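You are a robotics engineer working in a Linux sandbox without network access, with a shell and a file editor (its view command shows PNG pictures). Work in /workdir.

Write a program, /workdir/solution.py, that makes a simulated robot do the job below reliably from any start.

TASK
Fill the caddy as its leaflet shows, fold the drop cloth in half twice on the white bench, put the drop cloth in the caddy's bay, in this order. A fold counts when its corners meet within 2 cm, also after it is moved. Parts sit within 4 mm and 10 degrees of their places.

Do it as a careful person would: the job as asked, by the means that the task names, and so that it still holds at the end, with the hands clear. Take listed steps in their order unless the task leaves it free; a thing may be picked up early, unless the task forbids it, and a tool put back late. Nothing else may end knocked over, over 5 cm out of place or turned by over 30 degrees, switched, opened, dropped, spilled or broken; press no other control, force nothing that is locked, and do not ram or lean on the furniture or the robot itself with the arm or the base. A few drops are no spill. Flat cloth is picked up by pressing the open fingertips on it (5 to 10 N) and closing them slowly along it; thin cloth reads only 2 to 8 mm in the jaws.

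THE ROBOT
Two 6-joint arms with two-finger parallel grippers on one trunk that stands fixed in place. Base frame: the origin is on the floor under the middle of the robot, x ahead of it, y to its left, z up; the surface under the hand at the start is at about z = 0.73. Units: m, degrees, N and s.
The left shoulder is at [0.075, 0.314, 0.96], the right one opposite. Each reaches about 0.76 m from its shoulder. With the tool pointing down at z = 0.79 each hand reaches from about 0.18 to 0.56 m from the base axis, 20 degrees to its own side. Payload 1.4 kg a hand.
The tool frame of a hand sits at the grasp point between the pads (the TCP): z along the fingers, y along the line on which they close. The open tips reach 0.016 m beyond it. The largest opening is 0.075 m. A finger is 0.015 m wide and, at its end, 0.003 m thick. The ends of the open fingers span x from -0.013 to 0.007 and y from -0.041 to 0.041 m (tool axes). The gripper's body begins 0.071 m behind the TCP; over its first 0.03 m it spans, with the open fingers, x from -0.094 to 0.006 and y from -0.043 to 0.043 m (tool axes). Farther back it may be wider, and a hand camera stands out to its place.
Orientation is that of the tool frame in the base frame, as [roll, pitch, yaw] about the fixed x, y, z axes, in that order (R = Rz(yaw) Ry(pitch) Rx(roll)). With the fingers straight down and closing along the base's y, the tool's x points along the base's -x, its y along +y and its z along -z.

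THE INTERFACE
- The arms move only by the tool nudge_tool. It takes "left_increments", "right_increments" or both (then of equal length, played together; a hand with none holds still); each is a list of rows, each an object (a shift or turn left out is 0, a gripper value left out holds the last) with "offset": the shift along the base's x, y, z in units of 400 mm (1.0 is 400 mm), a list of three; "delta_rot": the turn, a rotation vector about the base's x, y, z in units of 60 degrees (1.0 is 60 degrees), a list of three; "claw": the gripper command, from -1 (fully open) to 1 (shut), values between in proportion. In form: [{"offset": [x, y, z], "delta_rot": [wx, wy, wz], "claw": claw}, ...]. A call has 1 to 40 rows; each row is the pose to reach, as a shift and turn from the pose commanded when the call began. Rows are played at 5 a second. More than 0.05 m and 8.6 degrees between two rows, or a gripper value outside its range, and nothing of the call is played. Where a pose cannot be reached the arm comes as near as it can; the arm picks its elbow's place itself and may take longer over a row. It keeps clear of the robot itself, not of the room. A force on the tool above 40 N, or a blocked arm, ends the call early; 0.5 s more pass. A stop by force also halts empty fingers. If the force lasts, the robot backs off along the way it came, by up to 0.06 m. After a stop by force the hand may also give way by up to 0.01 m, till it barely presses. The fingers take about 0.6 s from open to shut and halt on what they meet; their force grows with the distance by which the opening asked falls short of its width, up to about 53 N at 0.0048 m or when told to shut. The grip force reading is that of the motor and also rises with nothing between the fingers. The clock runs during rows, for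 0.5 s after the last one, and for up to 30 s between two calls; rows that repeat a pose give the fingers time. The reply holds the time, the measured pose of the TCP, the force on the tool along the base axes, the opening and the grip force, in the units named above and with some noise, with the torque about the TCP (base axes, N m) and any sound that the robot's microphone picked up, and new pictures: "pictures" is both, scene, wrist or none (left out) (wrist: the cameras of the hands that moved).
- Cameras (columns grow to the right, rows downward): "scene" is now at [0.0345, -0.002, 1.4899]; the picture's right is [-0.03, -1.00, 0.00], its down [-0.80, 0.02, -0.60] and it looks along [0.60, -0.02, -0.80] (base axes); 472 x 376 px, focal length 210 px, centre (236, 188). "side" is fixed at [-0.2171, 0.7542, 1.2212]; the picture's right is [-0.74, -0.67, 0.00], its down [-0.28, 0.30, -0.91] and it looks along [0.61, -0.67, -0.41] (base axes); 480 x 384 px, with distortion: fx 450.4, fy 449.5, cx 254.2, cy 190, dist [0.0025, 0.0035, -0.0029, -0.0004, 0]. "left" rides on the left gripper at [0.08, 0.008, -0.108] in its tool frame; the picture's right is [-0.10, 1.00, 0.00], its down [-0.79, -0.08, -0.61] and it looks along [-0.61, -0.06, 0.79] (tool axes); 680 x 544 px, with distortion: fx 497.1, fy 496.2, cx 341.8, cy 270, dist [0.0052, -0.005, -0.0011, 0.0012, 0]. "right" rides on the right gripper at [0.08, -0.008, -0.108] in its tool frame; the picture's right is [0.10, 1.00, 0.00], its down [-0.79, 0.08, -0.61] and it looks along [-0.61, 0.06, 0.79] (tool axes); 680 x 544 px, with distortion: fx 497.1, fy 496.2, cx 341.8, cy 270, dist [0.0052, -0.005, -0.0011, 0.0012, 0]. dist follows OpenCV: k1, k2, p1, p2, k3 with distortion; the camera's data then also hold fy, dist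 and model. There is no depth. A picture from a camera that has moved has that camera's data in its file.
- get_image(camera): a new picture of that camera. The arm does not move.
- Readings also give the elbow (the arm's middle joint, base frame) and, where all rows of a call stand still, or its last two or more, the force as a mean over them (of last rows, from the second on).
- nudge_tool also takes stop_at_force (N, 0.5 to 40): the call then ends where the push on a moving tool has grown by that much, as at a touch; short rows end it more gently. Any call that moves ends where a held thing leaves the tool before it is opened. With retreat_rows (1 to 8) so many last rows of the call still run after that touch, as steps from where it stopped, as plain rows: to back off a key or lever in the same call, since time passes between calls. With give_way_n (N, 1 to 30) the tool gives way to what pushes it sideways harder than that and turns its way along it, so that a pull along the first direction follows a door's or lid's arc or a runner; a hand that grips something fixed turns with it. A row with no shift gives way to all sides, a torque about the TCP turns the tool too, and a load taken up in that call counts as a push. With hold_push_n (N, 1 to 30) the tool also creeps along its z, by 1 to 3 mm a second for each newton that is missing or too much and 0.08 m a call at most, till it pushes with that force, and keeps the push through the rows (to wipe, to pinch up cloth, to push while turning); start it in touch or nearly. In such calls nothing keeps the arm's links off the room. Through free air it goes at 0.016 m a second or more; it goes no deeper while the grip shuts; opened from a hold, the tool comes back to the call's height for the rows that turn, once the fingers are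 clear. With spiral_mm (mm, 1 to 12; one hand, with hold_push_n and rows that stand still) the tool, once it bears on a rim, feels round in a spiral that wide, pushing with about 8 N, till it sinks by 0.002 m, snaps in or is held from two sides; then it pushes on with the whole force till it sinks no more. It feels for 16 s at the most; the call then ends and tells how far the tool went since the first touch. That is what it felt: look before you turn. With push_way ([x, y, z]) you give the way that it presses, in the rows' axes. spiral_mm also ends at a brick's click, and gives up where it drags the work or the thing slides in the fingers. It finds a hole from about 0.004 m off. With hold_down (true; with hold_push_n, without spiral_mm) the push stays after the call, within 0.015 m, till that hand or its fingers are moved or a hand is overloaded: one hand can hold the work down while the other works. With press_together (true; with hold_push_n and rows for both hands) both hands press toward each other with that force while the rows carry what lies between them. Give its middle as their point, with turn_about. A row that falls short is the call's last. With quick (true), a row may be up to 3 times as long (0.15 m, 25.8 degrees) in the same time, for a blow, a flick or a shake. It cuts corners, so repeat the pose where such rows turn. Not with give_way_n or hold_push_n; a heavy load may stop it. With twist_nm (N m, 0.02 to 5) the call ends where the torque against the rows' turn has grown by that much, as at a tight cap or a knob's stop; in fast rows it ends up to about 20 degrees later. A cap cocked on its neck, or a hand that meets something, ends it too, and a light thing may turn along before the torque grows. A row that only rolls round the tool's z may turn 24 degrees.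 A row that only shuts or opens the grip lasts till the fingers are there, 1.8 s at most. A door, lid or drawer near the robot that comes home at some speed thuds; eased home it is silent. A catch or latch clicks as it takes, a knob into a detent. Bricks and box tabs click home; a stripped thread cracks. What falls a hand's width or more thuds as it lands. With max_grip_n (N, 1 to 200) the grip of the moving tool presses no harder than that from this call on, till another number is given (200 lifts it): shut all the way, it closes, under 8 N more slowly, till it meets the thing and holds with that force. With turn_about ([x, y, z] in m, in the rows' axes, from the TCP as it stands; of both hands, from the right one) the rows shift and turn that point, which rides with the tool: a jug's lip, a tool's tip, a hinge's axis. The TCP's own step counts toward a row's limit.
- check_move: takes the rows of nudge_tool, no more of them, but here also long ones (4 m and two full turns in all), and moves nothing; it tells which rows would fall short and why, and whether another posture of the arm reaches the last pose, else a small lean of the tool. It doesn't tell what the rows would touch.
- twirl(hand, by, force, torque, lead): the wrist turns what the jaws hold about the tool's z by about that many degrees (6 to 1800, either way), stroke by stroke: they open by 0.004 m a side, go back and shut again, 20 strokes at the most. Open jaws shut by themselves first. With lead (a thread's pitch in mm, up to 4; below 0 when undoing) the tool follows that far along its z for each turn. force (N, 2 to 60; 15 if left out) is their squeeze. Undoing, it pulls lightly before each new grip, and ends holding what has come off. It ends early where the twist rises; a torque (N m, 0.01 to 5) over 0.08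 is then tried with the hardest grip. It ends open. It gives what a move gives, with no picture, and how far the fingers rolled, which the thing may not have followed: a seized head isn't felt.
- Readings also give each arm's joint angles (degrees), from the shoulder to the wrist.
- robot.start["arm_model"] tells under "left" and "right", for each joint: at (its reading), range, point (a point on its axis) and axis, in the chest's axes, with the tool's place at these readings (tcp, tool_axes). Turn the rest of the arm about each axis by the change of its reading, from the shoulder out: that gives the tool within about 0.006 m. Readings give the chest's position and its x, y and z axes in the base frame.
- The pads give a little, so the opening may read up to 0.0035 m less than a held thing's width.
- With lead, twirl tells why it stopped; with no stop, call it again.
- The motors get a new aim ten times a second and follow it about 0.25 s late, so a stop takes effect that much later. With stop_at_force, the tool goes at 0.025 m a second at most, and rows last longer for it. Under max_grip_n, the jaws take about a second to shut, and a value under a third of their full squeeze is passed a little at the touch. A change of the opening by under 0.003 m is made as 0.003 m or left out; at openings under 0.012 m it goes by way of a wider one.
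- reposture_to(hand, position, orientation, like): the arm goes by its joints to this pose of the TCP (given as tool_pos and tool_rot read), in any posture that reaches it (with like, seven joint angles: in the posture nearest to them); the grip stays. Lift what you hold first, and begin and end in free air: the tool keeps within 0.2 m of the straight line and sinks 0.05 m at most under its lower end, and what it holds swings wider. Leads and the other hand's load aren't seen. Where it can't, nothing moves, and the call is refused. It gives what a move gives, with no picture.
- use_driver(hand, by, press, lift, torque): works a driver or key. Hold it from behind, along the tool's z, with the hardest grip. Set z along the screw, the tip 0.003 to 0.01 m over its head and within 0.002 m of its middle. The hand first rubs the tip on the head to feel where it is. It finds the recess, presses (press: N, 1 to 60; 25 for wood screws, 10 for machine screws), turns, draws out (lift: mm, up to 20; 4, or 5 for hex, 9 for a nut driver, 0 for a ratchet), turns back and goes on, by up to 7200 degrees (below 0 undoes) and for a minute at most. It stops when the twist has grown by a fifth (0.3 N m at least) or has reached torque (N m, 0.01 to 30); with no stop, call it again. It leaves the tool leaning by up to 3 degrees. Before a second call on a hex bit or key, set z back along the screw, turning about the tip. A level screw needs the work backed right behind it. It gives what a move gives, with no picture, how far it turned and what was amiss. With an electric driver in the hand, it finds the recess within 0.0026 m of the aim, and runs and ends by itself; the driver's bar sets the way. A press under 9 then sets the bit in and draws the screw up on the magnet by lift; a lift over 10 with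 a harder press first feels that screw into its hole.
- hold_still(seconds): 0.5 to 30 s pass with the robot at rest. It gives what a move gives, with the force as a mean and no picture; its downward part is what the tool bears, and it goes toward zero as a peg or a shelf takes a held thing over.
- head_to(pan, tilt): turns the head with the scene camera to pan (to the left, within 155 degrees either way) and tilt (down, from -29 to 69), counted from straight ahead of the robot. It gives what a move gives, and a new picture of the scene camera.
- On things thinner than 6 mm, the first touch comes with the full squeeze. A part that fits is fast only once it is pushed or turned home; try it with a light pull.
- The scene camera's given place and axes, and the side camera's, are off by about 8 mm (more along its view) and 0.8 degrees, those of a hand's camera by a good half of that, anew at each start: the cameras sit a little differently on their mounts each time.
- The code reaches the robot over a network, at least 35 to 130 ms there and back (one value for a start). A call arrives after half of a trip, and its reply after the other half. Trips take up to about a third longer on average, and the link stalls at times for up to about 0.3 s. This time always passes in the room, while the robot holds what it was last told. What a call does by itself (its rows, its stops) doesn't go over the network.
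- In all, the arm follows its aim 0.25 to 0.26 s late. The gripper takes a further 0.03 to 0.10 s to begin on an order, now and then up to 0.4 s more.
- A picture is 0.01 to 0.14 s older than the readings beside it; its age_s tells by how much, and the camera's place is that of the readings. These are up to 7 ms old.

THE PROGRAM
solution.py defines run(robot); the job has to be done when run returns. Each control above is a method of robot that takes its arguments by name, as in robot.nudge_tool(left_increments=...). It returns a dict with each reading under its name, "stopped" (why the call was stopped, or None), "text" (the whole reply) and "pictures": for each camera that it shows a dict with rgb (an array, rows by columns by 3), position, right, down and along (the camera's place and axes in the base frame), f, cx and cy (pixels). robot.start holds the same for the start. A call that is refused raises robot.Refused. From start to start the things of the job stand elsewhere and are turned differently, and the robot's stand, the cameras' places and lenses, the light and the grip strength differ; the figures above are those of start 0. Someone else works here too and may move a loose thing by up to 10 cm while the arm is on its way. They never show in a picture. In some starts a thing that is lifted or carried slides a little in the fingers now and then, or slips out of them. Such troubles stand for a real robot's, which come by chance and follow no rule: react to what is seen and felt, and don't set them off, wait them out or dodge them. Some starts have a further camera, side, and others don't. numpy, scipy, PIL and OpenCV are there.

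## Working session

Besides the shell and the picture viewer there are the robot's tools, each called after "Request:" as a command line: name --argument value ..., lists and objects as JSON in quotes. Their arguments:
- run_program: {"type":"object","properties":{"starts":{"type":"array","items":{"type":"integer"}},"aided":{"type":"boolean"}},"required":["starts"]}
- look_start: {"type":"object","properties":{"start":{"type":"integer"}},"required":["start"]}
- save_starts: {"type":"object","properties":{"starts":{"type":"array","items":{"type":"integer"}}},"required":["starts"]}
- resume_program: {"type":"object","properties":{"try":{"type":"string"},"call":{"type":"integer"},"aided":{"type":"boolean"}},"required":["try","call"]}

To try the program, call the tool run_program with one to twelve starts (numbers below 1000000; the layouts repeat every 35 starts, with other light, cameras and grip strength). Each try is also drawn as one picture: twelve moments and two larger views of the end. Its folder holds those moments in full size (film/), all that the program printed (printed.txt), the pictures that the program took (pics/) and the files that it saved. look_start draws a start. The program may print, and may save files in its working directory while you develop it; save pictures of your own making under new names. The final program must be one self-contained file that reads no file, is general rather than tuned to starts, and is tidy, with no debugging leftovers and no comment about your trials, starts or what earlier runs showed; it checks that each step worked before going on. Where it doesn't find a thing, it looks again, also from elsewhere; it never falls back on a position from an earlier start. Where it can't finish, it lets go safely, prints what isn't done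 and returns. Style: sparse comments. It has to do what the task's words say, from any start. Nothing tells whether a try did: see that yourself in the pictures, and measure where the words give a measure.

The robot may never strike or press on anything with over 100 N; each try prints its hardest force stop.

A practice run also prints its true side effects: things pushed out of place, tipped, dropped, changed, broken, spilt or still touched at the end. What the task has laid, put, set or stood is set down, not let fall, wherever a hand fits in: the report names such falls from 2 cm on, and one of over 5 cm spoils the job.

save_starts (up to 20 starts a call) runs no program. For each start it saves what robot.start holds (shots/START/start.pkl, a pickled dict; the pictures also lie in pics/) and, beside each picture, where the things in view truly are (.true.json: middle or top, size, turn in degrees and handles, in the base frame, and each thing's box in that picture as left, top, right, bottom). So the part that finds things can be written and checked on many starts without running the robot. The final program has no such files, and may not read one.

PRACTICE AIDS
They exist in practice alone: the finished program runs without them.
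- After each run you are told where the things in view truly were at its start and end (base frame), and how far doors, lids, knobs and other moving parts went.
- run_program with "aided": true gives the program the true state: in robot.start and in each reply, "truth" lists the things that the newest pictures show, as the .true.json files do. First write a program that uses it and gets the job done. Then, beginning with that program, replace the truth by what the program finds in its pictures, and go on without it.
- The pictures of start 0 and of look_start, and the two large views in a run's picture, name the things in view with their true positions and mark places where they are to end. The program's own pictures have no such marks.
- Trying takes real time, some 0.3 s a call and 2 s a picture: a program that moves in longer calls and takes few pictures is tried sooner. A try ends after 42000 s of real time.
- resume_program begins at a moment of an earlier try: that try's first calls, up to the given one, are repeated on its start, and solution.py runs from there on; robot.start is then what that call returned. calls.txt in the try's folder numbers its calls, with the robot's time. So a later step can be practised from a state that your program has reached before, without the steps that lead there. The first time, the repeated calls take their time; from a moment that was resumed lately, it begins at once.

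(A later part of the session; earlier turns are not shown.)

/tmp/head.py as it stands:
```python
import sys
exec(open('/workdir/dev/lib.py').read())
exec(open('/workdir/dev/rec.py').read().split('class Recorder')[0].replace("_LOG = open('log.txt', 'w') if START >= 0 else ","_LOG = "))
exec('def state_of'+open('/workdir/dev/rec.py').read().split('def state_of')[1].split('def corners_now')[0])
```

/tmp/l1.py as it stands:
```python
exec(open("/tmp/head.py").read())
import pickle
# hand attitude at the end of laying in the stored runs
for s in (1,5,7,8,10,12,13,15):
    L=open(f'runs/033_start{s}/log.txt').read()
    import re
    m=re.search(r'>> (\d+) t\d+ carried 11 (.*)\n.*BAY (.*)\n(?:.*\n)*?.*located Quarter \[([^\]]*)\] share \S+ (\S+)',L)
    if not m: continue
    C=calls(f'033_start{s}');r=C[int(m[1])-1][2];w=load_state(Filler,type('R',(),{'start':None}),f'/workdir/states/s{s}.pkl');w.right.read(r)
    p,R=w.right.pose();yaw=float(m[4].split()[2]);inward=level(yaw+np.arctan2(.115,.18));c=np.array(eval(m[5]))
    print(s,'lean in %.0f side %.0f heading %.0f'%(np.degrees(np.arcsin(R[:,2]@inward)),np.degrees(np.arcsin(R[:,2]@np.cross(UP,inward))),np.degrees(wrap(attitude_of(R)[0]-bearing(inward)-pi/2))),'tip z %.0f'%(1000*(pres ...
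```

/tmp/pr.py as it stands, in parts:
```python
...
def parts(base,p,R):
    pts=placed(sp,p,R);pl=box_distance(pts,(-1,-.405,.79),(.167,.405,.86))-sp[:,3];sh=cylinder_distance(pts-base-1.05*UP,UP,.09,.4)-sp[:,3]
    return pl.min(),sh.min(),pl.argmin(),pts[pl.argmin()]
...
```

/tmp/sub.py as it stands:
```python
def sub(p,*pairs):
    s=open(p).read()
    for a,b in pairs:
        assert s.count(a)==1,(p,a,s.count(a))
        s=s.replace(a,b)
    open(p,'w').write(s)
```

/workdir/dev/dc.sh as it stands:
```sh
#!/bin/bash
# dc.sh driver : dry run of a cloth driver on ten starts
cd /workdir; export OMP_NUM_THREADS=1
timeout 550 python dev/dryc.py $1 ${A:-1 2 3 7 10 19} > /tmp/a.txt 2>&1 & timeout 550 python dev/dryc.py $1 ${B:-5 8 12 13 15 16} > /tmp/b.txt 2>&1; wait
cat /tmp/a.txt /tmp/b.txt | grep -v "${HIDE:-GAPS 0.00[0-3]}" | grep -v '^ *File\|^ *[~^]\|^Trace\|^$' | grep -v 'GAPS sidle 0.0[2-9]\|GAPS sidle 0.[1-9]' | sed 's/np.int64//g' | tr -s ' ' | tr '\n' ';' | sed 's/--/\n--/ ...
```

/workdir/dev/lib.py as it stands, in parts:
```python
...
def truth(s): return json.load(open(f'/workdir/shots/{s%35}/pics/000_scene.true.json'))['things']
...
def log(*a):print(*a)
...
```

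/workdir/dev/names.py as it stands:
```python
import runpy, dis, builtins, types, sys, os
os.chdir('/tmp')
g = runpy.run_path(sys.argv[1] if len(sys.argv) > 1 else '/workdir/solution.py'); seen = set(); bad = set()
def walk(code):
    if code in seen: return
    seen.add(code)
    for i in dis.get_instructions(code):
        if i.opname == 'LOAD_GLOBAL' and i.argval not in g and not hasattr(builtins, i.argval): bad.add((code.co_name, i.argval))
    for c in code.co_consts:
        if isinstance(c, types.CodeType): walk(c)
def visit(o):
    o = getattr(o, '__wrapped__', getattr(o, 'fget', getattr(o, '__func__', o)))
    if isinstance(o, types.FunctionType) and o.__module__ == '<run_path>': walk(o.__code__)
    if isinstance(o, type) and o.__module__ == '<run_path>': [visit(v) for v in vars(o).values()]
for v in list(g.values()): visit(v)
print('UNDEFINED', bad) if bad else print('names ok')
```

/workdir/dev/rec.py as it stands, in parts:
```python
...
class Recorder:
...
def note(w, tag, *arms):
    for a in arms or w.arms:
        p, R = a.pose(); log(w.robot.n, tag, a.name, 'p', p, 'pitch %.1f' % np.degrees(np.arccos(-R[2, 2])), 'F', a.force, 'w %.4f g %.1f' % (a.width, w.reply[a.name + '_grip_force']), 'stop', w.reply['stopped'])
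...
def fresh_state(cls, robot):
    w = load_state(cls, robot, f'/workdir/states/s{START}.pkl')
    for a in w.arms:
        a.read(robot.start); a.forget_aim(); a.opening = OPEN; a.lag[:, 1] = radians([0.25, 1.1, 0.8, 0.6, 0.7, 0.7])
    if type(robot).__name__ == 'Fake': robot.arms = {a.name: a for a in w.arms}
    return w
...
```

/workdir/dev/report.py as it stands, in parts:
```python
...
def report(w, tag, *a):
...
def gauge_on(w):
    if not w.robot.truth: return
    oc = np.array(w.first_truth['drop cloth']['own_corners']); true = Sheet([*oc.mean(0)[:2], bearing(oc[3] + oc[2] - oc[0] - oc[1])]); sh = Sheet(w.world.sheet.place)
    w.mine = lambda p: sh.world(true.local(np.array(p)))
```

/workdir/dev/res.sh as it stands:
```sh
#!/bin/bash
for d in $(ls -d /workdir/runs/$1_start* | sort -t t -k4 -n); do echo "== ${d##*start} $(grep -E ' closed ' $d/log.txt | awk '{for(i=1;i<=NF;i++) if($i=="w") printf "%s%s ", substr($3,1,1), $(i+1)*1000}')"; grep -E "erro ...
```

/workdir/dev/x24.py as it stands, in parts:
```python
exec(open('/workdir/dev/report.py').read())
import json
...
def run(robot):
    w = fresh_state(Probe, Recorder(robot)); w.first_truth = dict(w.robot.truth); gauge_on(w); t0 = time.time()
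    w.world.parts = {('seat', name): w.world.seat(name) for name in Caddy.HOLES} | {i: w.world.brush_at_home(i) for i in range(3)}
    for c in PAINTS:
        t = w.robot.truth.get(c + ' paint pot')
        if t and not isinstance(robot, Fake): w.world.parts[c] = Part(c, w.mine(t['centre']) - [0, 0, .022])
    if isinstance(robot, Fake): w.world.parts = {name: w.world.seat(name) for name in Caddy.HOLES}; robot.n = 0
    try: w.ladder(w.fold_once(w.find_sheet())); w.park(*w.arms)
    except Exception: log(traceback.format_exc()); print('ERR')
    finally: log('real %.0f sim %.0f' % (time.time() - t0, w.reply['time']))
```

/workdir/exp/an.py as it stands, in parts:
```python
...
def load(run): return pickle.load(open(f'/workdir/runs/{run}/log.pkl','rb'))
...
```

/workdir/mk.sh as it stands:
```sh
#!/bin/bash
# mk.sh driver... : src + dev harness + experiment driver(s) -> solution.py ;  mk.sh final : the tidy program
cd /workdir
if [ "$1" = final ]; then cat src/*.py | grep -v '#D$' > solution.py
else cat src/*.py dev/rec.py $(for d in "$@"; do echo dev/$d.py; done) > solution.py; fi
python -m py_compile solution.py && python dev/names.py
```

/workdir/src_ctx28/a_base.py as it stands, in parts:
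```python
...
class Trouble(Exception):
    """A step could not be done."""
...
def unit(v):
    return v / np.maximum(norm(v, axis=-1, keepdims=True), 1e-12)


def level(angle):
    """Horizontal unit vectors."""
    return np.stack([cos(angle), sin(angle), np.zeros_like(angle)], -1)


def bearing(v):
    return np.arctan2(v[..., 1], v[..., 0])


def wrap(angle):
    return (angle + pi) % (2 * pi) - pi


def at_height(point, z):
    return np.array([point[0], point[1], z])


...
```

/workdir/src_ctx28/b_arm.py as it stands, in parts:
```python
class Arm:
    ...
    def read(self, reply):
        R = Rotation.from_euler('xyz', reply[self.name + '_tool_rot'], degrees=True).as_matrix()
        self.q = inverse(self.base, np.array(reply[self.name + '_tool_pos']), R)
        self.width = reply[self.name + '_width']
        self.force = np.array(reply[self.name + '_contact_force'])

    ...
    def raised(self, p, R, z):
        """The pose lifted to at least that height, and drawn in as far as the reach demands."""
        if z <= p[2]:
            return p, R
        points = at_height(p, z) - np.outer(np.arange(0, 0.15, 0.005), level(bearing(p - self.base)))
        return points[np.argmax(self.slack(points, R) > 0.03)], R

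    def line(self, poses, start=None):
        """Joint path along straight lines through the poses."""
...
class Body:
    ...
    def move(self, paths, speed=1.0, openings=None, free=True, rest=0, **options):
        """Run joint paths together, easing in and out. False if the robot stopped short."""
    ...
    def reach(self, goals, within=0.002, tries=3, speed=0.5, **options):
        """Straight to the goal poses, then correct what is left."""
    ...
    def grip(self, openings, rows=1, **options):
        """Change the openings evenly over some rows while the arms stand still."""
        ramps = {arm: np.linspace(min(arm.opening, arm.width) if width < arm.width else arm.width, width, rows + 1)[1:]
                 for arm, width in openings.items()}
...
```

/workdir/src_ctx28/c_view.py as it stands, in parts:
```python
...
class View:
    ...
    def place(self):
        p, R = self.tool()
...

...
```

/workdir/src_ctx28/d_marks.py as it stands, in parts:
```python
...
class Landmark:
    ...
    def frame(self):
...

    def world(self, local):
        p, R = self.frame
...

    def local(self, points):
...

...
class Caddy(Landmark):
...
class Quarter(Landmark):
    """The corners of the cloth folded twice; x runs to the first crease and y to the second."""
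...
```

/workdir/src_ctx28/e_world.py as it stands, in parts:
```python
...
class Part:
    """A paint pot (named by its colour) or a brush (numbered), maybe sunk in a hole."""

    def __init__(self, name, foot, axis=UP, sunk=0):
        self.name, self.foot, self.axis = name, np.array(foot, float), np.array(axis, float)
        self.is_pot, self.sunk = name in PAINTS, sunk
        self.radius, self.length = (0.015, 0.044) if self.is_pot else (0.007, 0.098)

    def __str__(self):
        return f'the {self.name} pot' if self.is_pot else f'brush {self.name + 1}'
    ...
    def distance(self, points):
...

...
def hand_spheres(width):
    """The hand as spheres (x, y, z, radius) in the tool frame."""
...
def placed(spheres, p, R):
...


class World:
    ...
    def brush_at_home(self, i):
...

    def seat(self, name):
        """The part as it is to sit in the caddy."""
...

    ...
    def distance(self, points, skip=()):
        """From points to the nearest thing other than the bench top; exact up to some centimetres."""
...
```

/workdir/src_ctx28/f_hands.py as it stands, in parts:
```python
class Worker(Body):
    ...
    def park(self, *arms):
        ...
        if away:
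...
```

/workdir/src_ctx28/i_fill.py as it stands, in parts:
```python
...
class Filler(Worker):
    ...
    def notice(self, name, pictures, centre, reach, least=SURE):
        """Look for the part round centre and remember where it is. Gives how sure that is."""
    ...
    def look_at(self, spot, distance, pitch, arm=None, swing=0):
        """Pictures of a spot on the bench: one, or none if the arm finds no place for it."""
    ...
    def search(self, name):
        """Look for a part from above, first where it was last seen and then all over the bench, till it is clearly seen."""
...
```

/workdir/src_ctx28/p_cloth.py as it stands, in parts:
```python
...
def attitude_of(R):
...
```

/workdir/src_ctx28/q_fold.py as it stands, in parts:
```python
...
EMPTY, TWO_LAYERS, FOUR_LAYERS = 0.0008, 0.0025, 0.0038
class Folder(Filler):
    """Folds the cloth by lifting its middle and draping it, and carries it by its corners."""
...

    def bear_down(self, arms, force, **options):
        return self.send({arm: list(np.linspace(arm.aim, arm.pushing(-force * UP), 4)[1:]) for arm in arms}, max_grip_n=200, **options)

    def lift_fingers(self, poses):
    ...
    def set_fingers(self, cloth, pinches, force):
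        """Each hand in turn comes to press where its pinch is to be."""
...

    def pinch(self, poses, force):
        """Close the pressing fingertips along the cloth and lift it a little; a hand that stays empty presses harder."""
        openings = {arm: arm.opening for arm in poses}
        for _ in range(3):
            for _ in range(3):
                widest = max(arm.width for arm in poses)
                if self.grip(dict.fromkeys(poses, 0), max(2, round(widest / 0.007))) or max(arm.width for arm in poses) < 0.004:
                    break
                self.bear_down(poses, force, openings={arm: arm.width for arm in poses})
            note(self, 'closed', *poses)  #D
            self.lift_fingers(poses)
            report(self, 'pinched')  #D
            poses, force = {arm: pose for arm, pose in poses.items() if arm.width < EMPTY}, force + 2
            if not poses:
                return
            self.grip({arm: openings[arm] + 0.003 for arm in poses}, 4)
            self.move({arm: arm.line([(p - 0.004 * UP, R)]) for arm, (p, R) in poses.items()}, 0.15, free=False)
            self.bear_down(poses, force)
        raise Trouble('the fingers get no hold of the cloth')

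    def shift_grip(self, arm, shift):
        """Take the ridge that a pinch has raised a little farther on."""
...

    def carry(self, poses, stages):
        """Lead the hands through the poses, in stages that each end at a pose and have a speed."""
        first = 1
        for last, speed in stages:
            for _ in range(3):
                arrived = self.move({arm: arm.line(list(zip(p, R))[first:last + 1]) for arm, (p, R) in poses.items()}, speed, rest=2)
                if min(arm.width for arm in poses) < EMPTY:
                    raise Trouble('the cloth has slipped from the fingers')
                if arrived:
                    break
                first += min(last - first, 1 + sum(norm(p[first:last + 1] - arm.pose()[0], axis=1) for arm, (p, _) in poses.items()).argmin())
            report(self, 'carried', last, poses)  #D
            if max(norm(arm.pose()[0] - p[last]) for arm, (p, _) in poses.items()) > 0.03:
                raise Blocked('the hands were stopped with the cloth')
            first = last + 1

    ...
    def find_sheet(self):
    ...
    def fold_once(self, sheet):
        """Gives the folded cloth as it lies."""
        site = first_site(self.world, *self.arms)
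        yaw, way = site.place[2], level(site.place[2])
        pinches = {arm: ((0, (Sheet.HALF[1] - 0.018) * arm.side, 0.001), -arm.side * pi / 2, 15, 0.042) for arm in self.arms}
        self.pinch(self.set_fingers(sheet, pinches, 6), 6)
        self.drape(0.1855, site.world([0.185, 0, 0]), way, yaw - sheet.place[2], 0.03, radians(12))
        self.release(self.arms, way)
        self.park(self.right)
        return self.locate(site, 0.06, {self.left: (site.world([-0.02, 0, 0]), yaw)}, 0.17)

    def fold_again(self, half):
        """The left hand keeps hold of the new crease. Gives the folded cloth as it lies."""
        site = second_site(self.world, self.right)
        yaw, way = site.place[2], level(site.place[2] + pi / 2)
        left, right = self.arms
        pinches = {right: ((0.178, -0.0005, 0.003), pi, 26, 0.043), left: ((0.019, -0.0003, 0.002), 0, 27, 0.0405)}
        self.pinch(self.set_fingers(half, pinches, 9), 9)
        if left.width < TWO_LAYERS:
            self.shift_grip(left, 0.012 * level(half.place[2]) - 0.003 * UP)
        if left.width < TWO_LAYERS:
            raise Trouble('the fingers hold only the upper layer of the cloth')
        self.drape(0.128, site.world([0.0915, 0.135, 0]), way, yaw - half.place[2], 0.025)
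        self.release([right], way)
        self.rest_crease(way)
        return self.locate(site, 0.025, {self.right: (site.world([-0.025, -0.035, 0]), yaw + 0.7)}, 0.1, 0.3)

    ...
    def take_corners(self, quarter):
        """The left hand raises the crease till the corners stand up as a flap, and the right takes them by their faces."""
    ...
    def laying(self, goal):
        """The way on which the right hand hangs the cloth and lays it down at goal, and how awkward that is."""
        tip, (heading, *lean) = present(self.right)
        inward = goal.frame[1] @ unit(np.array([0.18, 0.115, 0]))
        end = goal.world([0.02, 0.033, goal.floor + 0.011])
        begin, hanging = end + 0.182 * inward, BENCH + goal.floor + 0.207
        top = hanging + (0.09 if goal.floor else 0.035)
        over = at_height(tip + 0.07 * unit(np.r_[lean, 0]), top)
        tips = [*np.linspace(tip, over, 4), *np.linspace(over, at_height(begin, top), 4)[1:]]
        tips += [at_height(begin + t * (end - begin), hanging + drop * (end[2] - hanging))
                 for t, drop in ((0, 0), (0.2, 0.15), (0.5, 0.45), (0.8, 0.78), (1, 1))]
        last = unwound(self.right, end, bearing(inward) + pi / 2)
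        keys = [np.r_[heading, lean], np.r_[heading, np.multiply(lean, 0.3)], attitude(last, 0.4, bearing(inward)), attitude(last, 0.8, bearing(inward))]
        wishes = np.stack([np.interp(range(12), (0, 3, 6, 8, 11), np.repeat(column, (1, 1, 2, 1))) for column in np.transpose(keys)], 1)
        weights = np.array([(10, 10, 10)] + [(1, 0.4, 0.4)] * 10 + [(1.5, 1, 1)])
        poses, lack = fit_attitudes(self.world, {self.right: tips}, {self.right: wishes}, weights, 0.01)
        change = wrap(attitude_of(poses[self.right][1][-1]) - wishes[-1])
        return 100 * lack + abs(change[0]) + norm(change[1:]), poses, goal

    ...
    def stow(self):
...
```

```bash
cd /workdir; sed -i 's/r=C\[int(m\[1\])-1\]/r=C[int(m[1])]/' /tmp/l1.py; OMP_NUM_THREADS=1 python /tmp/l1.py; for s in 1 5 7 8 10 12 13 15; do echo $s $(grep -E "located Quarter|BAY|GAPS cost" runs/033_start$s/log.txt | sed 's/   >> [0-9]* t[0-9]* //; s/located Quarter//; s/share//; s/  */ /g' | tr '\n' ' '); done; diff <(sed -n '/def laying/,/def stow/p' runs/033_start1/solution.py) <(sed -n '/def laying/,/def stow/p' src/q_fold.py)
```

```text
1 lean in 30 side 5 heading -23 tip z 26  11 BAY 26 [[-63,82,7],[-69,84,13],[-8 s [4. 5.] xo 13.0 c0-c2 [-9. 25.]
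5 lean in 14 side -16 heading -21 tip z 23  34 BAY 23 [[67,-82,7],[67,-97,13],[79 s [13. -2.] xo 4.0 c0-c2 [ 9. 10.]
7 lean in 22 side -16 heading -30 tip z 21  23 BAY 20 [[73,-74,7],[73,-82,13],[86 s [ 6. -2.] xo 6.0 c0-c2 [ 0. 13.]
8 lean in 20 side -17 heading -29 tip z 22  47 BAY 16 [[69,-85,7],[72,-84,12],[80 s [2. 1.] xo 6.0 c0-c2 [-5. 12.]
10 lean in 20 side -18 heading -31 tip z 20  50 BAY 20 [[57,-92,7],[60,-82,13],[70 s [-7.  3.] xo 3.0 c0-c2 [-10.  16.]
12 lean in 26 side -16 heading -31 tip z 23  35 BAY 13 [[70,-83,7],[66,-94,13],[76 s [ 7. -2.] xo 2.0 c0-c2 [6. 4.]
13 lean in 18 side 1 heading 9 tip z 21  32 BAY 16 [[-81,84,7],[-84,82,13],[-8 s [-1.  2.] xo 13.0 c0-c2 [-14.   8.]
15 lean in 36 side -3 heading -20 tip z 16  24 BAY 8 [[-79,80,7],[-80,79,13],[-83 s [-0.  1.] xo 4.0 c0-c2 [-4.  5.]
1 [ 0.3352 -0.0369 -0.1358] 0.65 [[7.6,10.0],[1.5,3.1],[14.8,-19.3],[18.9,-12.6]] 30 GAPS cost 0.51 BAY 26 [[-63,82,7],[-69,84,13],[-83,64,8],[-77,63,7]] [ 0.5218 -0.306 3.6568] 0.65 [[9.1,7.7],[5.3,2.9],[18.3,-16.9],[22.1,-12.2]] 26
5 [ 0.3465 -0.0191 -0.3438] 0.70 [[17.4,9.9],[2.0,2.5],[10.9,-8.2],[22.9,-6.2]] 23 GAPS cost 0.79 BAY 23 [[67,-82,7],[67,-97,13],[79,-88,11],[76,-77,9]] [ 0.4642 -0.2946 4.7447] 0.99 [[15.1,-8.4],[0.3,-3.8],[5.7,-18.0],[17.7,-17.6]] 23
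7 [ 0.3373 0.016 -0.3707] 0.76 [[4.2,13.1],[2.2,-0.6],[8.4,-13.3],[13.0,-11.4]] 27 GAPS cost 0.79 BAY 20 [[73,-74,7],[73,-82,13],[86,-72,12],[86,-67,10]] [ 0.3843 -0.3716 6.4724] 0.82 [[9.7,-5.1],[3.0,-2.9],[9.4,-18.2],[14.3,-19.1]] 20
8 [ 0.3289 -0.0396 -0.1538] 0.96 [[4.5,17.7],[2.6,4.2],[10.4,-0.6],[14.4,-0.0]] 20 GAPS cost 0.77 BAY 16 [[69,-85,7],[72,-84,12],[80,-77,11],[80,-73,8]] [ 0.3943 -0.3456 6.4918] 0.90 [[3.0,-1.8],[3.4,-4.9],[7.6,-14.0],[11.3,-15.8]] 16
10 [ 0.3352 -0.042 -0.2101] 0.71 [[-7.3,28.0],[0.5,15.3],[4.1,2.8],[-3.4,9.4]] 28 GAPS cost 0.79 BAY 20 [[57,-92,7],[60,-82,13],[70,-77,11],[70,-82,7]] [ 0.3865 -0.3273 6.624 ] 0.88 [[-2.9,11.7],[5.5,5.5],[7.1,-4.7],[2.1,-3.9]] 20
12 [ 0.3369 -0.0483 -0.1725] 0.75 [[13.3,8.8],[3.4,1.9],[9.7,-5.1],[15.4,-3.1]] 15 GAPS cost 0.85 BAY 13 [[70,-83,7],[66,-94,13],[76,-88,12],[73,-83,9]] [ 0.4285 -0.4023 6.4151] 0.89 [[8.0,-6.3],[-1.3,-0.1],[2.4,-10.6],[7.7,-9.3]] 13
13 [ 0.3417 0.0481 -0.1279] 0.76 [[6.7,8.5],[1.7,0.8],[14.4,-11.7],[17.9,-7.2]] 22 GAPS cost 0.76 BAY 16 [[-81,84,7],[-84,82,13],[-89,70,8],[-88,71,7]] [ 0.5821 -0.4041 1.7081] 0.59 [[5.7,19.5],[7.2,16.3],[19.7,11.5],[18.8,12.7]] 16
15 [ 0.3393 -0.0151 -0.1103] 0.87 [[-0.6,19.5],[2.1,5.7],[3.1,5.8],[3.6,9.9]] 15 GAPS cost 0.38 BAY 8 [[-79,80,7],[-80,79,13],[-83,75,9],[-82,74,7]] [ 0.3356 -0.2376 -1.044 ] 0.55 [[25.8,-60.2],[26.6,-60.6],[30.0,-64.9],[30.5,-64.0]] 8
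```

```bash
cd /workdir; python - <<'E'
import cv2,numpy as np
ims=[]
for s in (13,18,5,1):
    im=cv2.imread(f'runs/036_start{s}/film.png');print(im.shape)
    ims.append(np.hstack([cv2.resize(im[400:600,640:960],None,fx=2,fy=2,interpolation=cv2.INTER_CUBIC),cv2.resize(im[440:560,1080:1240],None,fx=10/3,fy=10/3,interpolation=cv2.INTER_CUBIC)]))
cv2.imwrite('/tmp/s.png',np.vstack([np.hstack([i[:,640:] for i in ims[:2]]),np.hstack([i[:,640:] for i in ims[2:]])]))
E
```

```text
(1000, 1280, 3)
(1000, 1280, 3)
(1000, 1280, 3)
(1000, 1280, 3)
```

View /tmp/s.png

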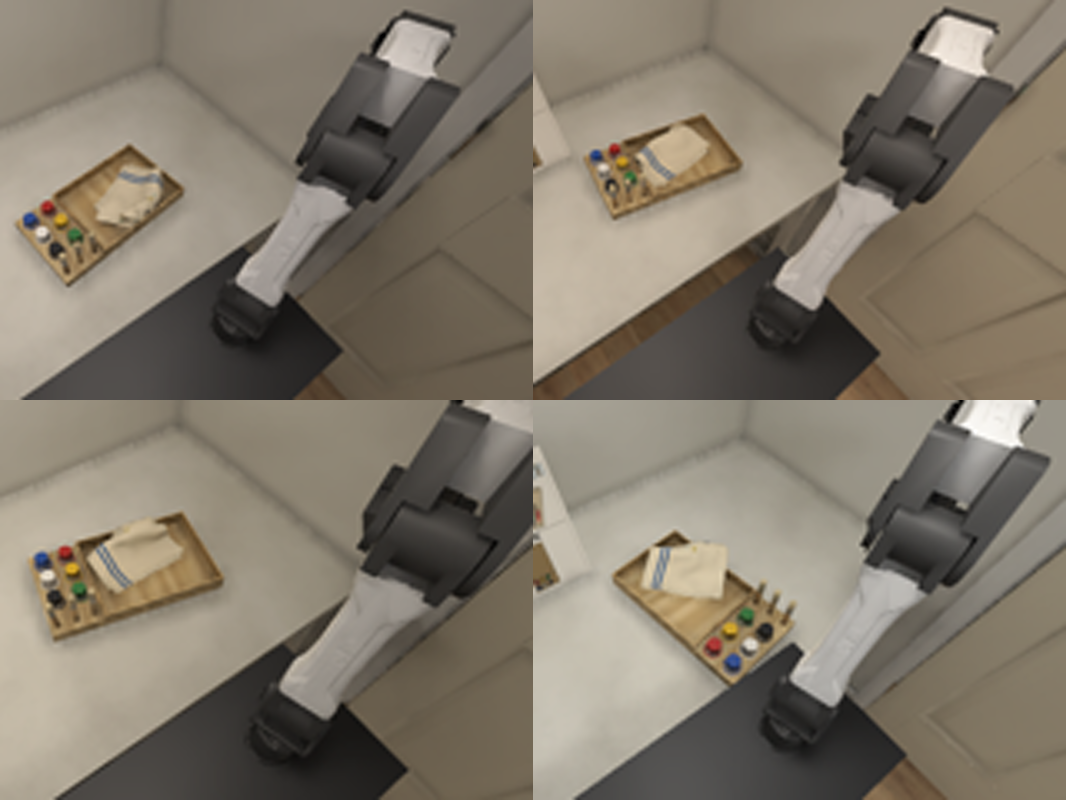

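```bash
cd /workdir; cat > /tmp/l2.py <<'E'
exec(open("/tmp/head.py").read())
import re
for run,ss in (('033',(1,5,7,8,10,12,13,15)),('035',(0,4,10)),('036',(1,3,5,13,15,18))):
  for s in ss:
    L=open(f'runs/{run}_start{s}/log.txt').read()
    m=re.search(r'BAY (\d+) (.*)\n(?:.*\n)*?.*located Quarter \[([^\]]*)\] share (\S+)',L)
    d=pickle.load(open(f'runs/{run}_start{s}/filled.pkl' if run!='033' else f'states/s{s}.pkl','rb'));cad=Caddy(d['marks'][0]);pl=np.array(m[3].split(),float)
    side=np.sign(eval(m[2])[0][0]);q=Quarter(pl,Caddy.FLOOR)
    cs=1000*(cad.local(q.world(np.array([[0,0,0],[.199,0,0],[.199,.14,0],[0,.14,0]])))-[0,.055,0])[:,:2]*side
    print(run,s,'side',side,'caddy yaw %.0f'%np.degrees(cad.place[2]),'err %.0f'%np.degrees(wrap(pl[2]-cad.place[2]-side*pi/2)),m[4],ints(cs/1000) if 0 else cs.round().astype(int).tolist())
E
OMP_NUM_THREADS=1 python /tmp/l2.py; grep -n -A28 "^class Sheet" src/d_marks.py | head -90
```

```text
033 1 side -1 caddy yaw 279 err 21 0.65 [[74, -88], [4, 99], [-127, 49], [-57, -137]]
033 5 side 1 caddy yaw 166 err 16 0.99 [[63, -99], [9, 93], [-125, 55], [-71, -137]]
033 7 side 1 caddy yaw 267 err 14 0.82 [[71, -85], [23, 108], [-113, 74], [-65, -119]]
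033 8 side 1 caddy yaw 265 err 17 0.90 [[69, -88], [12, 102], [-122, 63], [-66, -128]]
033 10 side 1 caddy yaw 272 err 17 0.88 [[67, -85], [8, 105], [-126, 63], [-66, -127]]
033 12 side 1 caddy yaw 265 err 12 0.89 [[66, -92], [23, 102], [-114, 72], [-71, -123]]
033 13 side -1 caddy yaw 188 err 0 0.59 [[101, -90], [100, 109], [-40, 109], [-39, -90]]
033 15 side -1 caddy yaw 14 err 16 0.55 [[28, -121], [-26, 70], [-161, 32], [-106, -159]]
035 0 side 1 caddy yaw 173 err 20 0.60 [[37, -102], [-29, 86], [-161, 39], [-95, -149]]
035 4 side -1 caddy yaw 207 err 18 0.83 [[76, -89], [14, 100], [-119, 56], [-57, -133]]
035 10 side 1 caddy yaw 273 err 16 0.86 [[68, -84], [14, 107], [-121, 70], [-67, -122]]
036 1 side -1 caddy yaw 279 err 20 0.67 [[66, -86], [-3, 101], [-134, 53], [-65, -134]]
036 3 side -1 caddy yaw 82 err 18 0.83 [[64, -86], [2, 103], [-131, 60], [-69, -130]]
036 5 side 1 caddy yaw 166 err 8 0.89 [[35, -103], [6, 94], [-132, 74], [-103, -123]]
036 13 side -1 caddy yaw 187 err 16 0.96 [[69, -90], [13, 101], [-121, 62], [-66, -129]]
036 15 side -1 caddy yaw 14 err 18 0.64 [[27, -104], [-35, 85], [-168, 41], [-106, -148]]
036 18 side 1 caddy yaw 171 err 19 0.99 [[56, -94], [-7, 95], [-140, 50], [-77, -139]]
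91:class Sheet(Landmark):
92-    """The cloth while it lies open."""
93-    HALF, STRIPES = np.array([0.1995, 0.1472]), [(0.0276, 0.034), (0.0416, 0.048)]
94-    SPOTS = [(-109.3, -24.4, 3.1, TEAL), (-93, -3.6, 2.6, GREY), (-89, -24.7, 5.2, OCHRE), (-73.5, 102.3, 3, GREY),
95-             (-59.4, -2.5, 5.7, GREY), (-21.6, 6.9, 4.8, TEAL), (6.7, -75.2, 4.4, TEAL), (82.5, -29.8, 5.4, OCHRE), (96.7, -83.4, 4.4, OCHRE)]
96-
97-    def spots(self, count=9, origin=0.0015 * UP):
98-        """The paint spots printed on the cloth."""
99-        return Edges.join([Edges.circle(np.array([x, y, 0]) / 1000 + origin, radius / 1000, 12, CREAM - paint)
100-                           for x, y, radius, paint in self.SPOTS[:count]])
101-
102-    def lines(self, eye):
103-        x, y = self.HALF
104-        far = eye[2] > 0.6
105-        parts = box_outline(eye, (-x, -y, 0.001), (x, y, 0.001), CLOTH_EDGE, 0.03 if far else 0.015)
106-        step = (60, 35, -10) if far else CREAM - STRIPE
107-        for outer, inner in [(0.0276, 0.048)] if far else self.STRIPES:
108-            for low, high in ((x - inner, x - outer), (outer - x, inner - x)):
109-                parts += stripe_outline(eye, (low, -y, 0.0015), (high, y, 0.0015), step, 0.01 if far else 0.024)
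110-        return Edges.join(parts)
111-
112-    def shape(self, eye):
113-        return self.lines(eye) if eye[2] > 0.6 else Edges.join([self.lines(eye), self.spots()])
114-
115-
116-class Half(Sheet):
117-    """The cloth folded once, from the middle of its open edge; x runs to the crease."""
118-
119-    def spots(self):
```

```bash
cd /workdir; python - <<'E'
exec(open('/tmp/sub.py').read())
s=open('src/q_fold.py').read()
a=s.index('    def pinch(self');b=s.index('    def carry(self')
s=s[:a]+'''    def slide_fingers(self, openings, force):
        """Bring the pressing fingertips slowly to these openings."""
        for _ in range(3):
            if self.grip(openings, max(2, round(max(abs(arm.width - width) for arm, width in openings.items()) / 0.004))):
                return
            if max(abs(arm.width - width) for arm, width in openings.items()) < 0.004:
                return
            self.bear_down(openings, force, openings={arm: arm.width for arm in openings})

    def pinch(self, poses, force, least=EMPTY):
        """Close the fingertips along the cloth. A hand that gets too little spreads it again and tries beside the spot."""
        openings = {arm: arm.opening for arm in poses}
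        for shift in (0, 0, 0.0025, -0.0025):
            if min(arm.opening for arm in poses) == 0:
                self.slide_fingers({arm: openings[arm] + 0.004 for arm in poses}, force)
                self.lift_fingers(poses)
                self.grip({arm: openings[arm] for arm in poses})
                force += 1
                for arm, (p, R) in poses.items():
                    p = p + shift * R[:, 1] + 0.003 * unit(at_height(R[:, 2], 0))
                    self.move({arm: arm.line([arm.raised(p, R, p[2] + 0.007), (p - 0.004 * UP, R)])}, 0.15, free=False)
                self.bear_down(poses, force)
            self.slide_fingers(dict.fromkeys(poses, 0), force)
            note(self, 'closed', *poses)  #D
            report(self, 'led')  #D
            poses = {arm: pose for arm, pose in poses.items() if arm.width < least}
            if not poses:
                return
        raise Trouble('the fingers get no hold of all layers of the cloth')

'''+s[b:]
open('src/q_fold.py','w').write(s)
sub('src/q_fold.py',
('''        self.pinch(self.set_fingers(sheet, pinches, 6), 6)
''','''        poses = self.set_fingers(sheet, pinches, 6)
        self.pinch(poses, 6)
        self.lift_fingers(poses)
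'''),
('''0, 27, 0.0405)}
        self.pinch(self.set_fingers(half, pinches, 9), 9)
        if left.width < TWO_LAYERS:
            self.shift_grip(left, 0.012 * level(half.place[2]) - 0.003 * UP)
        if left.width < TWO_LAYERS:
            raise Trouble('the fingers hold only the upper layer of the cloth')
''','''0, 27, 0.042)}
        self.take_middle(half, pinches)
        report(self, 'pinched')  #D
'''),
('''    def fold_again(self, half):''','''    def take_middle(self, half, pinches):
        poses = self.set_fingers(half, pinches, 9)
        self.pinch({self.left: poses[self.left]}, 9, TWO_LAYERS)
        self.pinch({self.right: poses[self.right]}, 9)
        self.lift_fingers(poses)

    def fold_again(self, half):'''),
('inward = goal.frame[1] @ unit(np.array([0.18, 0.115, 0]))','inward = level(goal.place[2] + radians(16))'),
('def bear_down(self, arms, force, **options)','def bear_down(self, arms, force, **options)'))
E
cat > dev/x25.py <<'E'
exec(open('/workdir/dev/report.py').read())
VAR = {2: 'A', 8: 'A', 3: 'A', 13: 'A', 7: 'B', 12: 'B', 1: 'B', 16: 'B', 19: 'C', 5: 'C', 15: 'C', 10: 'C'}
class Try(Folder):
    def take_middle(s, half, pinches):
        v, (l, r) = VAR.get(START, 'B'), s.arms; log('VARIANT', v)
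        if v == 'A':
            old = s.press_on
            def press(arm, *a):
                pose = old(arm, *a)
                if arm is r: s.lift_fingers({r: pose})
                return pose
            s.press_on = press
        poses = s.set_fingers(half, pinches, 9); o = l.opening
        if v == 'C':
            s.slide_fingers({l: o - .016}, 9); report(s, 'led'); s.slide_fingers({r: r.opening - .016}, 9); report(s, 'led')
            s.slide_fingers({l: 0, r: 0}, 9); note(s, 'closed'); report(s, 'led')
            if l.width < TWO_LAYERS:
                s.slide_fingers({l: o}, 9); report(s, 'led')
        if l.opening:
            with suppress(Trouble): s.pinch({l: poses[l]}, 9, TWO_LAYERS)
        if v == 'A':
            p, R = poses[r]; s.reach({r: r.raised(p, R, p[2] + 0.007)}, 0.001, speed=0.25)
            s.move({r: r.line([(p - 0.004 * UP, R)])}, 0.15, free=False); s.bear_down([r], 9, pictures='wrist')
        if r.opening: s.pinch({r: poses[r]}, 9)
        s.lift_fingers(poses)
def run(robot):
    w = fresh_state(Try, Recorder(robot)); w.first_truth = dict(w.robot.truth); gauge_on(w); t0 = time.time()
    w.world.parts = {('seat', name): w.world.seat(name) for name in Caddy.HOLES} | {i: w.world.brush_at_home(i) for i in range(3)}
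    for c in PAINTS:
        t = w.robot.truth.get(c + ' paint pot')
        if t and not isinstance(robot, Fake): w.world.parts[c] = Part(c, w.mine(t['centre']) - [0, 0, .022])
    if isinstance(robot, Fake): w.world.parts = {name: w.world.seat(name) for name in Caddy.HOLES}
    try:
        if START == 8 and not isinstance(robot, Fake):
            w.park(*w.arms); spot = w.world.parts['black'].middle
            for d, pitch in ((.32, 0), (.2, 15)): w.notice('black', w.look_at(spot, d, pitch), spot, .1)
        quarter = w.fold_again(w.fold_once(w.find_sheet()))
        w.take_corners(quarter); w.stow(); w.park(*w.arms)
    except Exception: log(traceback.format_exc()); print('ERR')
    finally: log('real %.0f sim %.0f' % (time.time() - t0, w.reply['time']))
E
A="1 2 3 7 10 19" B="5 8 12 13 15 16" dev/dc.sh x25 | cut -c1-420
```

```text
-- 1; SITE 0.300 0.000 -50 cost 0.97; STATE 8 [245, -2, 0, 13, -4, 3, 16, 11]; SITE 0.340 -0.045 -7 cost 1.05; STATE 8 [156, 13, -2, 33, 12, -36, 0, -2]; cost 0.83;real 11 sim 172;
-- 2; SITE 0.330 0.030 -50 cost 1.07; STATE 8 [248, -3, 7, 11, -5, 3, 17, 11]; SITE 0.355 -0.015 -15 cost 0.95; STATE 8 [154, 10, -7, 29, 6, -36, 16, -18]; cost 0.85;real 8 sim 185;
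-- 3; SITE 0.375 0.070 -70 cost 4.56; STATE 8 [251, -5, 25, 1, -7, 1, 8, 10]; SITE 0.340 0.000 -15 cost 0.82; STATE 8 [151, 11, -6, 30, 6, -33, 12, -12]; cost 0.55;real 8 sim 193;
-- 7; SITE 0.315 0.070 -50 cost 1.15; STATE 8 [248, -3, 8, 6, -5, 4, 15, 10]; SITE 0.340 0.000 -15 cost 1.01; STATE 8 [153, -4, -9, 25, 4, -34, 11, -13]; cost 0.67;real 8 sim 172;
-- 10; SITE 0.345 0.100 -65 cost 3.90; STATE 8 [249, -6, 21, -3, 1, 4, 17, 10]; SITE 0.340 -0.030 -15 cost 0.94; STATE 8 [151, 12, -3, 32, 10, -33, 8, -9]; cost 0.53;real 13 sim 183;
-- 19; SITE 0.330 0.020 -45 cost 0.99; STATE 8 [254, 8, 0, 14, -4, 2, 7, 9]; SITE 0.340 -0.030 -15 cost 0.80; STATE 8 [156, 12, -5, 27, 7, -33, 9, -11]; 0.012 ((8), (11)) 5/16 48/26 36/10 28/24; cost 0.56;real 13 sim 172;
-- 5; SITE 0.330 0.090 -45 cost 1.16; STATE 8 [252, 9, 8, 5, -4, 4, 13, 10]; SITE 0.355 -0.030 -15 cost 0.95; STATE 8 [154, 10, -11, 24, 6, -37, 12, -19]; 0.013 ((8), (11)) 11/17 45/34 36/9 31/24; cost 0.49;real 12 sim 174;
-- 8; SITE 0.360 0.090 -65 cost 2.86; STATE 8 [249, -7, 21, 0, 0, 3, 17, 10]; SITE 0.340 -0.045 -7 cost 1.05; STATE 8 [152, 13, 9, 38, 9, -39, -1, -5]; cost 0.62;real 8 sim 183;
-- 12; SITE 0.345 0.070 -50 cost 1.00; STATE 8 [248, -4, 9, 9, -3, 2, 17, 11]; SITE 0.340 -0.045 -7 cost 1.05; STATE 8 [152, 13, 0, 37, 9, -41, -5, -4]; cost 0.46;real 10 sim 173;
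-- 13; SITE 0.330 0.180 -45 cost 3.29; STATE 8 [249, -5, 15, -6, -1, 4, 25, 8]; SITE 0.340 0.045 -7 cost 1.09; STATE 8 [151, 19, 0, 29, 7, -31, 5, -17]; 0.008 ((8), (11)) -11/22 30/30 17/16 16/20; cost 0.52;real 19 sim 183;
-- 15; SITE 0.345 0.050 -50 cost 1.00; STATE 8 [248, -4, 5, 11, -4, 3, 16, 10]; SITE 0.340 0.000 -15 cost 0.95; STATE 8 [150, 11, -12, 26, 7, -33, 11, -14]; 0.007 ((8), (11)) -6/18 20/29 9/10 6/17; cost 0.43;real 8 sim 170;
-- 16; SITE 0.330 0.020 -50 cost 0.95; STATE 8 [250, 8, -1, 14, -4, 3, 14, 10]; SITE 0.340 -0.045 -7 cost 1.05; STATE 8 [150, 20, -2, 34, 10, -37, -2, -5]; cost 0.48;real 11 sim 171;
```

```bash
cd /workdir; sed -n 110,171p src/e_world.py; cat > dev/xl.py <<'E'
exec(open('/workdir/dev/x25.py').read())
_l=Folder.laying
def laying(s,goal):
    cost,poses,g=_l(s,goal);p,R=(a[-1] for a in poses[s.right]);sp=hand_spheres(.01);sp=sp[sp[:,2]<-.01];c=placed(sp,p,R);d=s.world.distance(c)-sp[:,3];i=d.argmin();inw=level(goal.place[2]+radians(16))
    parts=min((q.distance(c)-sp[:,3]).min() for q in s.world.parts.values())
    print('bay cost %.2f side %d gap %.0f at'%(cost,np.sign(s.world.caddy.local(p)[0]),1000*d[i]),ints(sp[i,:3]),ints(s.world.caddy.local(c[i])-[0,.055,0]),'parts %.0f'%(1000*parts),'lean in %.0f side %.0f head %.0f'%(np.degrees(np.arcsin(R[:,2]@inw)),np.degrees(np.arcsin(R[:,2]@np.cross(UP,inw))),np.degrees(wrap(attitude_of(R)[0]-bearing(inw)-pi/2))))
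    return cost,poses,g
Folder.laying=laying
E
A="0 1 2 3 4 6 7 9 10 19" B="5 8 11 12 13 14 15 16 17 18" HIDE="GAPS\|STATE\|real" dev/dc.sh xl | cut -c1-420
```

```text
    def albedo(self, points):
        """The colour of the ground as a multiple of the bench's."""
        bench, sheet, board, caddy = (region[..., None] for region in self.regions(points))
        bench = bench & (points[..., 1:2] < self.board.place[1] + 0.15)
        return np.select([caddy, board, sheet, bench], np.array(
            [(0.8, 0.69, 0.53), (0.77, 0.63, 0.44), (1.22, 1.19, 1.11), (1, 1, 1)]), np.nan)

    def distance(self, points, skip=()):
        """From points to the nearest thing other than the bench top; exact up to some centimetres."""
        def near(centre, radius):
            return box_distance(centre, low, high) < radius + 0.07

        flat = points.reshape(-1, 3).T.copy()
        low, high = flat.min(1, initial=9), flat.max(1, initial=-9)
        sheet = self.sheet.local(points)
        gaps = [np.maximum(0.82 * (Sheet.HALF[0] + 0.02 + 0.7 * sheet[..., 2] - sheet[..., 0]), np.abs(sheet[..., 1] + 0.03) - 0.27)]
        if near(self.caddy.frame[0], 0.215):
            at = self.caddy.local(points)
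            gaps += [np.maximum(box_distance(at, (-0.105, -0.078, -1), (0.105, 0.188, Caddy.RIM)),
                                -box_distance(at, (-0.1, -0.073, Caddy.FLOOR), (0.1, 0.183, 1))),
                     box_distance(at, (-0.105, -0.188, -1), (0.105, -0.078, Caddy.TOP))]
        if near(self.board.frame[0], 0.165):
            at = self.board.local(points)
            gaps += [box_distance(at, (-0.075, -0.145, -1), (0.075, 0.145, Board.TOP)),
                     box_distance(at, (-0.067, 0.09, -1), (0.067, 0.12, 0.03))]
        gaps += [part.distance(points) for name, part in self.parts.items() if name not in skip and near(part.middle, 0.03)]
        return reduce(np.minimum, gaps)

    def clearance(self, spheres, p, R, skip=()):
        points = placed(spheres, p, R)
        return (np.minimum(self.distance(points, skip), points[..., 2] - BENCH + 0.004) - spheres[:, 3]).min(-1)


def arm_spheres(posture, width):
    """Centres and radii of spheres that cover an arm, for one or many postures."""
    p, R, (_, shoulder, elbow, knuckle, wrist, _), axes = posture
    knob = elbow + 0.06 * unit(np.cross(knuckle - elbow, axes[2]))
    links = [(a + t * (b - a), r) for a, b, r in ((shoulder, elbow, 0.04), (knob, knuckle, 0.035)) for t in (0.2, 0.4, 0.6, 0.8)]
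    links += [(elbow, 0.075), (knob, 0.048), (knuckle, 0.045), (wrist, 0.04), (wrist + 0.06 * axes[4], 0.038)]
    hand = hand_spheres(width)
    hand = hand[(hand[:, 3] > 0.01) | (np.arange(len(hand)) % 7 == 0)]
    centres = np.concatenate([np.stack([centre for centre, _ in links], -2), placed(hand, p, R)], -2)
    return centres, np.r_[[r for _, r in links], hand[:, 3]]


def arms_gap(postures, width):
    """Room between the arms: the lesser of the true one and the one that the robot reckons with."""
    gaps = []
    for true in (0, 1):
        (a, ra), (b, rb) = (arm_spheres(arm.chain(q) if true else forward(arm.base, q), width) for arm, q in postures.items())
        squares = (a * a).sum(-1)[..., None] + (b * b).sum(-1)[..., None, :] - 2 * a @ b.mT
        gaps.append((np.sqrt(np.abs(squares)) - ra[:, None] - rb).min((-1, -2)))
    return np.minimum(*gaps)


def trunk_clearance(arm, spheres, p, R):
    """Distance to the robot's own trunk: the lesser of the true one and the one that the robot reckons with."""
    points = np.array([placed(spheres, p, R) + 0.004 * EAST, placed(spheres, *forward(arm.base, arm.joints(p, R))[:2])])
    plate = box_distance(points, (-1, -0.405, 0.79), (0.167, 0.405, 0.86))
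    shoulder = cylinder_distance(points - arm.base - 1.05 * UP, UP, 0.09, 0.4)
    return (np.minimum(plate, shoulder) - spheres[:, 3]).min((0, -1)) - arm.shyness

-- 0;bay cost 0.59 side 1 gap 16 at [6,24,-40] [48,-116,53] parts 17 lean in 30 side -1 head -6;bay cost 1.58 side -1 gap 8 at [-42,9,-28] [-2,119,38] parts 221 lean in 30 side -8 head 18;
-- 1;bay cost 1.01 side 1 gap 17 at [80,0,-108] [93,-123,139] parts 17 lean in 17 side -13 head -23;bay cost 0.83 side -1 gap 25 at [6,24,-40] [-48,107,62] parts 197 lean in 18 side 7 head -14;
-- 2;bay cost 0.85 side 1 gap 17 at [80,0,-108] [126,-131,111] parts 17 lean in 27 side 1 head -24;bay cost 1.74 side -1 gap 38 at [6,24,-40] [-38,90,74] parts 135 lean in -0 side 14 head -46;
-- 3;bay cost 0.88 side 1 gap 24 at [-26,18,-40] [1,-105,61] parts 27 lean in 17 side -9 head -15;bay cost 0.55 side -1 gap 16 at [6,24,-40] [-45,117,52] parts 220 lean in 31 side -6 head -2;
-- 4;bay cost 0.55 side 1 gap 16 at [6,24,-40] [48,-115,53] parts 17 lean in 29 side -0 head -6;bay cost 0.60 side -1 gap 23 at [-26,18,-40] [-9,113,59] parts 214 lean in 21 side -6 head -4;
-- 6;bay cost 0.65 side 1 gap 16 at [6,24,-40] [48,-116,52] parts 16 lean in 30 side 1 head -9;bay cost 1.49 side -1 gap 12 at [-53,11,-40] [25,116,45] parts 200 lean in 12 side -22 head 10;
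-- 7;bay cost 0.67 side 1 gap 16 at [6,24,-40] [48,-116,52] parts 16 lean in 30 side 2 head -10;bay cost 1.08 side -1 gap 31 at [6,24,-40] [-34,102,67] parts 169 lean in 8 side -5 head -19;
-- 9;bay cost 0.48 side 1 gap 17 at [6,24,-40] [48,-115,53] parts 17 lean in 29 side -1 head -4;bay cost 1.48 side -1 gap 36 at [6,24,-40] [-44,92,72] parts 148 lean in 1 side 15 head -32;
-- 10;bay cost 0.53 side 1 gap 17 at [6,24,-40] [48,-115,53] parts 17 lean in 29 side 0 head -6;bay cost 0.85 side -1 gap 30 at [6,24,-40] [-40,103,66] parts 185 lean in 11 side -2 head -10;
-- 19;bay cost 0.56 side 1 gap 16 at [6,24,-40] [48,-115,53] parts 17 lean in 29 side -0 head -6;bay cost 2.17 side -1 gap 6 at [-42,9,-28] [-5,122,37] parts 219 lean in 25 side -13 head 29;
-- 5;bay cost 0.49 side 1 gap 17 at [6,24,-40] [48,-115,53] parts 17 lean in 29 side -1 head -4;bay cost 2.29 side -1 gap 5 at [-42,9,-28] [-6,123,36] parts 219 lean in 25 side -14 head 31;
-- 8;bay cost 0.62 side 1 gap 16 at [6,24,-40] [48,-116,53] parts 17 lean in 30 side 1 head -9;bay cost 1.27 side -1 gap 30 at [6,24,-40] [-24,103,67] parts 159 lean in 6 side -13 head -26;
-- 11;bay cost 0.80 side 1 gap 17 at [80,0,-108] [125,-129,113] parts 17 lean in 28 side -0 head -21;bay cost 1.11 side -1 gap 30 at [6,24,-40] [-44,104,66] parts 176 lean in 13 side 8 head -24;
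-- 12;bay cost 0.46 side 1 gap 17 at [6,24,-40] [48,-115,54] parts 18 lean in 28 side -2 head -3;bay cost 1.75 side -1 gap 33 at [6,24,-40] [-13,94,69] parts 129 lean in -3 side -14 head -42;
-- 13;bay cost 0.52 side 1 gap 17 at [6,24,-40] [47,-115,53] parts 18 lean in 29 side -1 head -6;bay cost 1.42 side -1 gap 10 at [-42,9,-28] [0,117,40] parts 219 lean in 27 side -9 head 16;
-- 14;bay cost 0.47 side 1 gap 17 at [6,24,-40] [48,-115,53] parts 17 lean in 29 side -2 head -3;bay cost 1.62 side -1 gap 39 at [6,-14,-17] [-47,55,45] parts 133 lean in -5 side 11 head -37;
-- 15;bay cost 1.07 side 1 gap 11 at [-8,42,-86] [48,-154,85] parts 11 lean in 28 side -2 head 6;bay cost 0.43 side -1 gap 17 at [6,24,-40] [-52,113,54] parts 217 lean in 28 side 3 head -3;
-- 16;bay cost 0.90 side 1 gap 19 at [-8,42,-86] [47,-127,110] parts 19 lean in 12 side 9 head -11;bay cost 0.48 side -1 gap 17 at [6,24,-40] [-52,113,54] parts 218 lean in 28 side 4 head -4;
-- 17;bay cost 0.51 side 1 gap 17 at [6,24,-40] [48,-115,53] parts 17 lean in 29 side -1 head -4;bay cost 0.70 side -1 gap 20 at [-53,11,-40] [21,111,57] parts 205 lean in 15 side -11 head 2;
-- 18;bay cost 0.68 side 1 gap 15 at [6,24,-40] [48,-116,52] parts 16 lean in 31 side 2 head -9;bay cost 1.77 side -1 gap 10 at [-42,9,-28] [0,117,41] parts 215 lean in 18 side -15 head 25;
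```

```bash
cd /workdir
./mk.sh x25
```

```text
names ok
```

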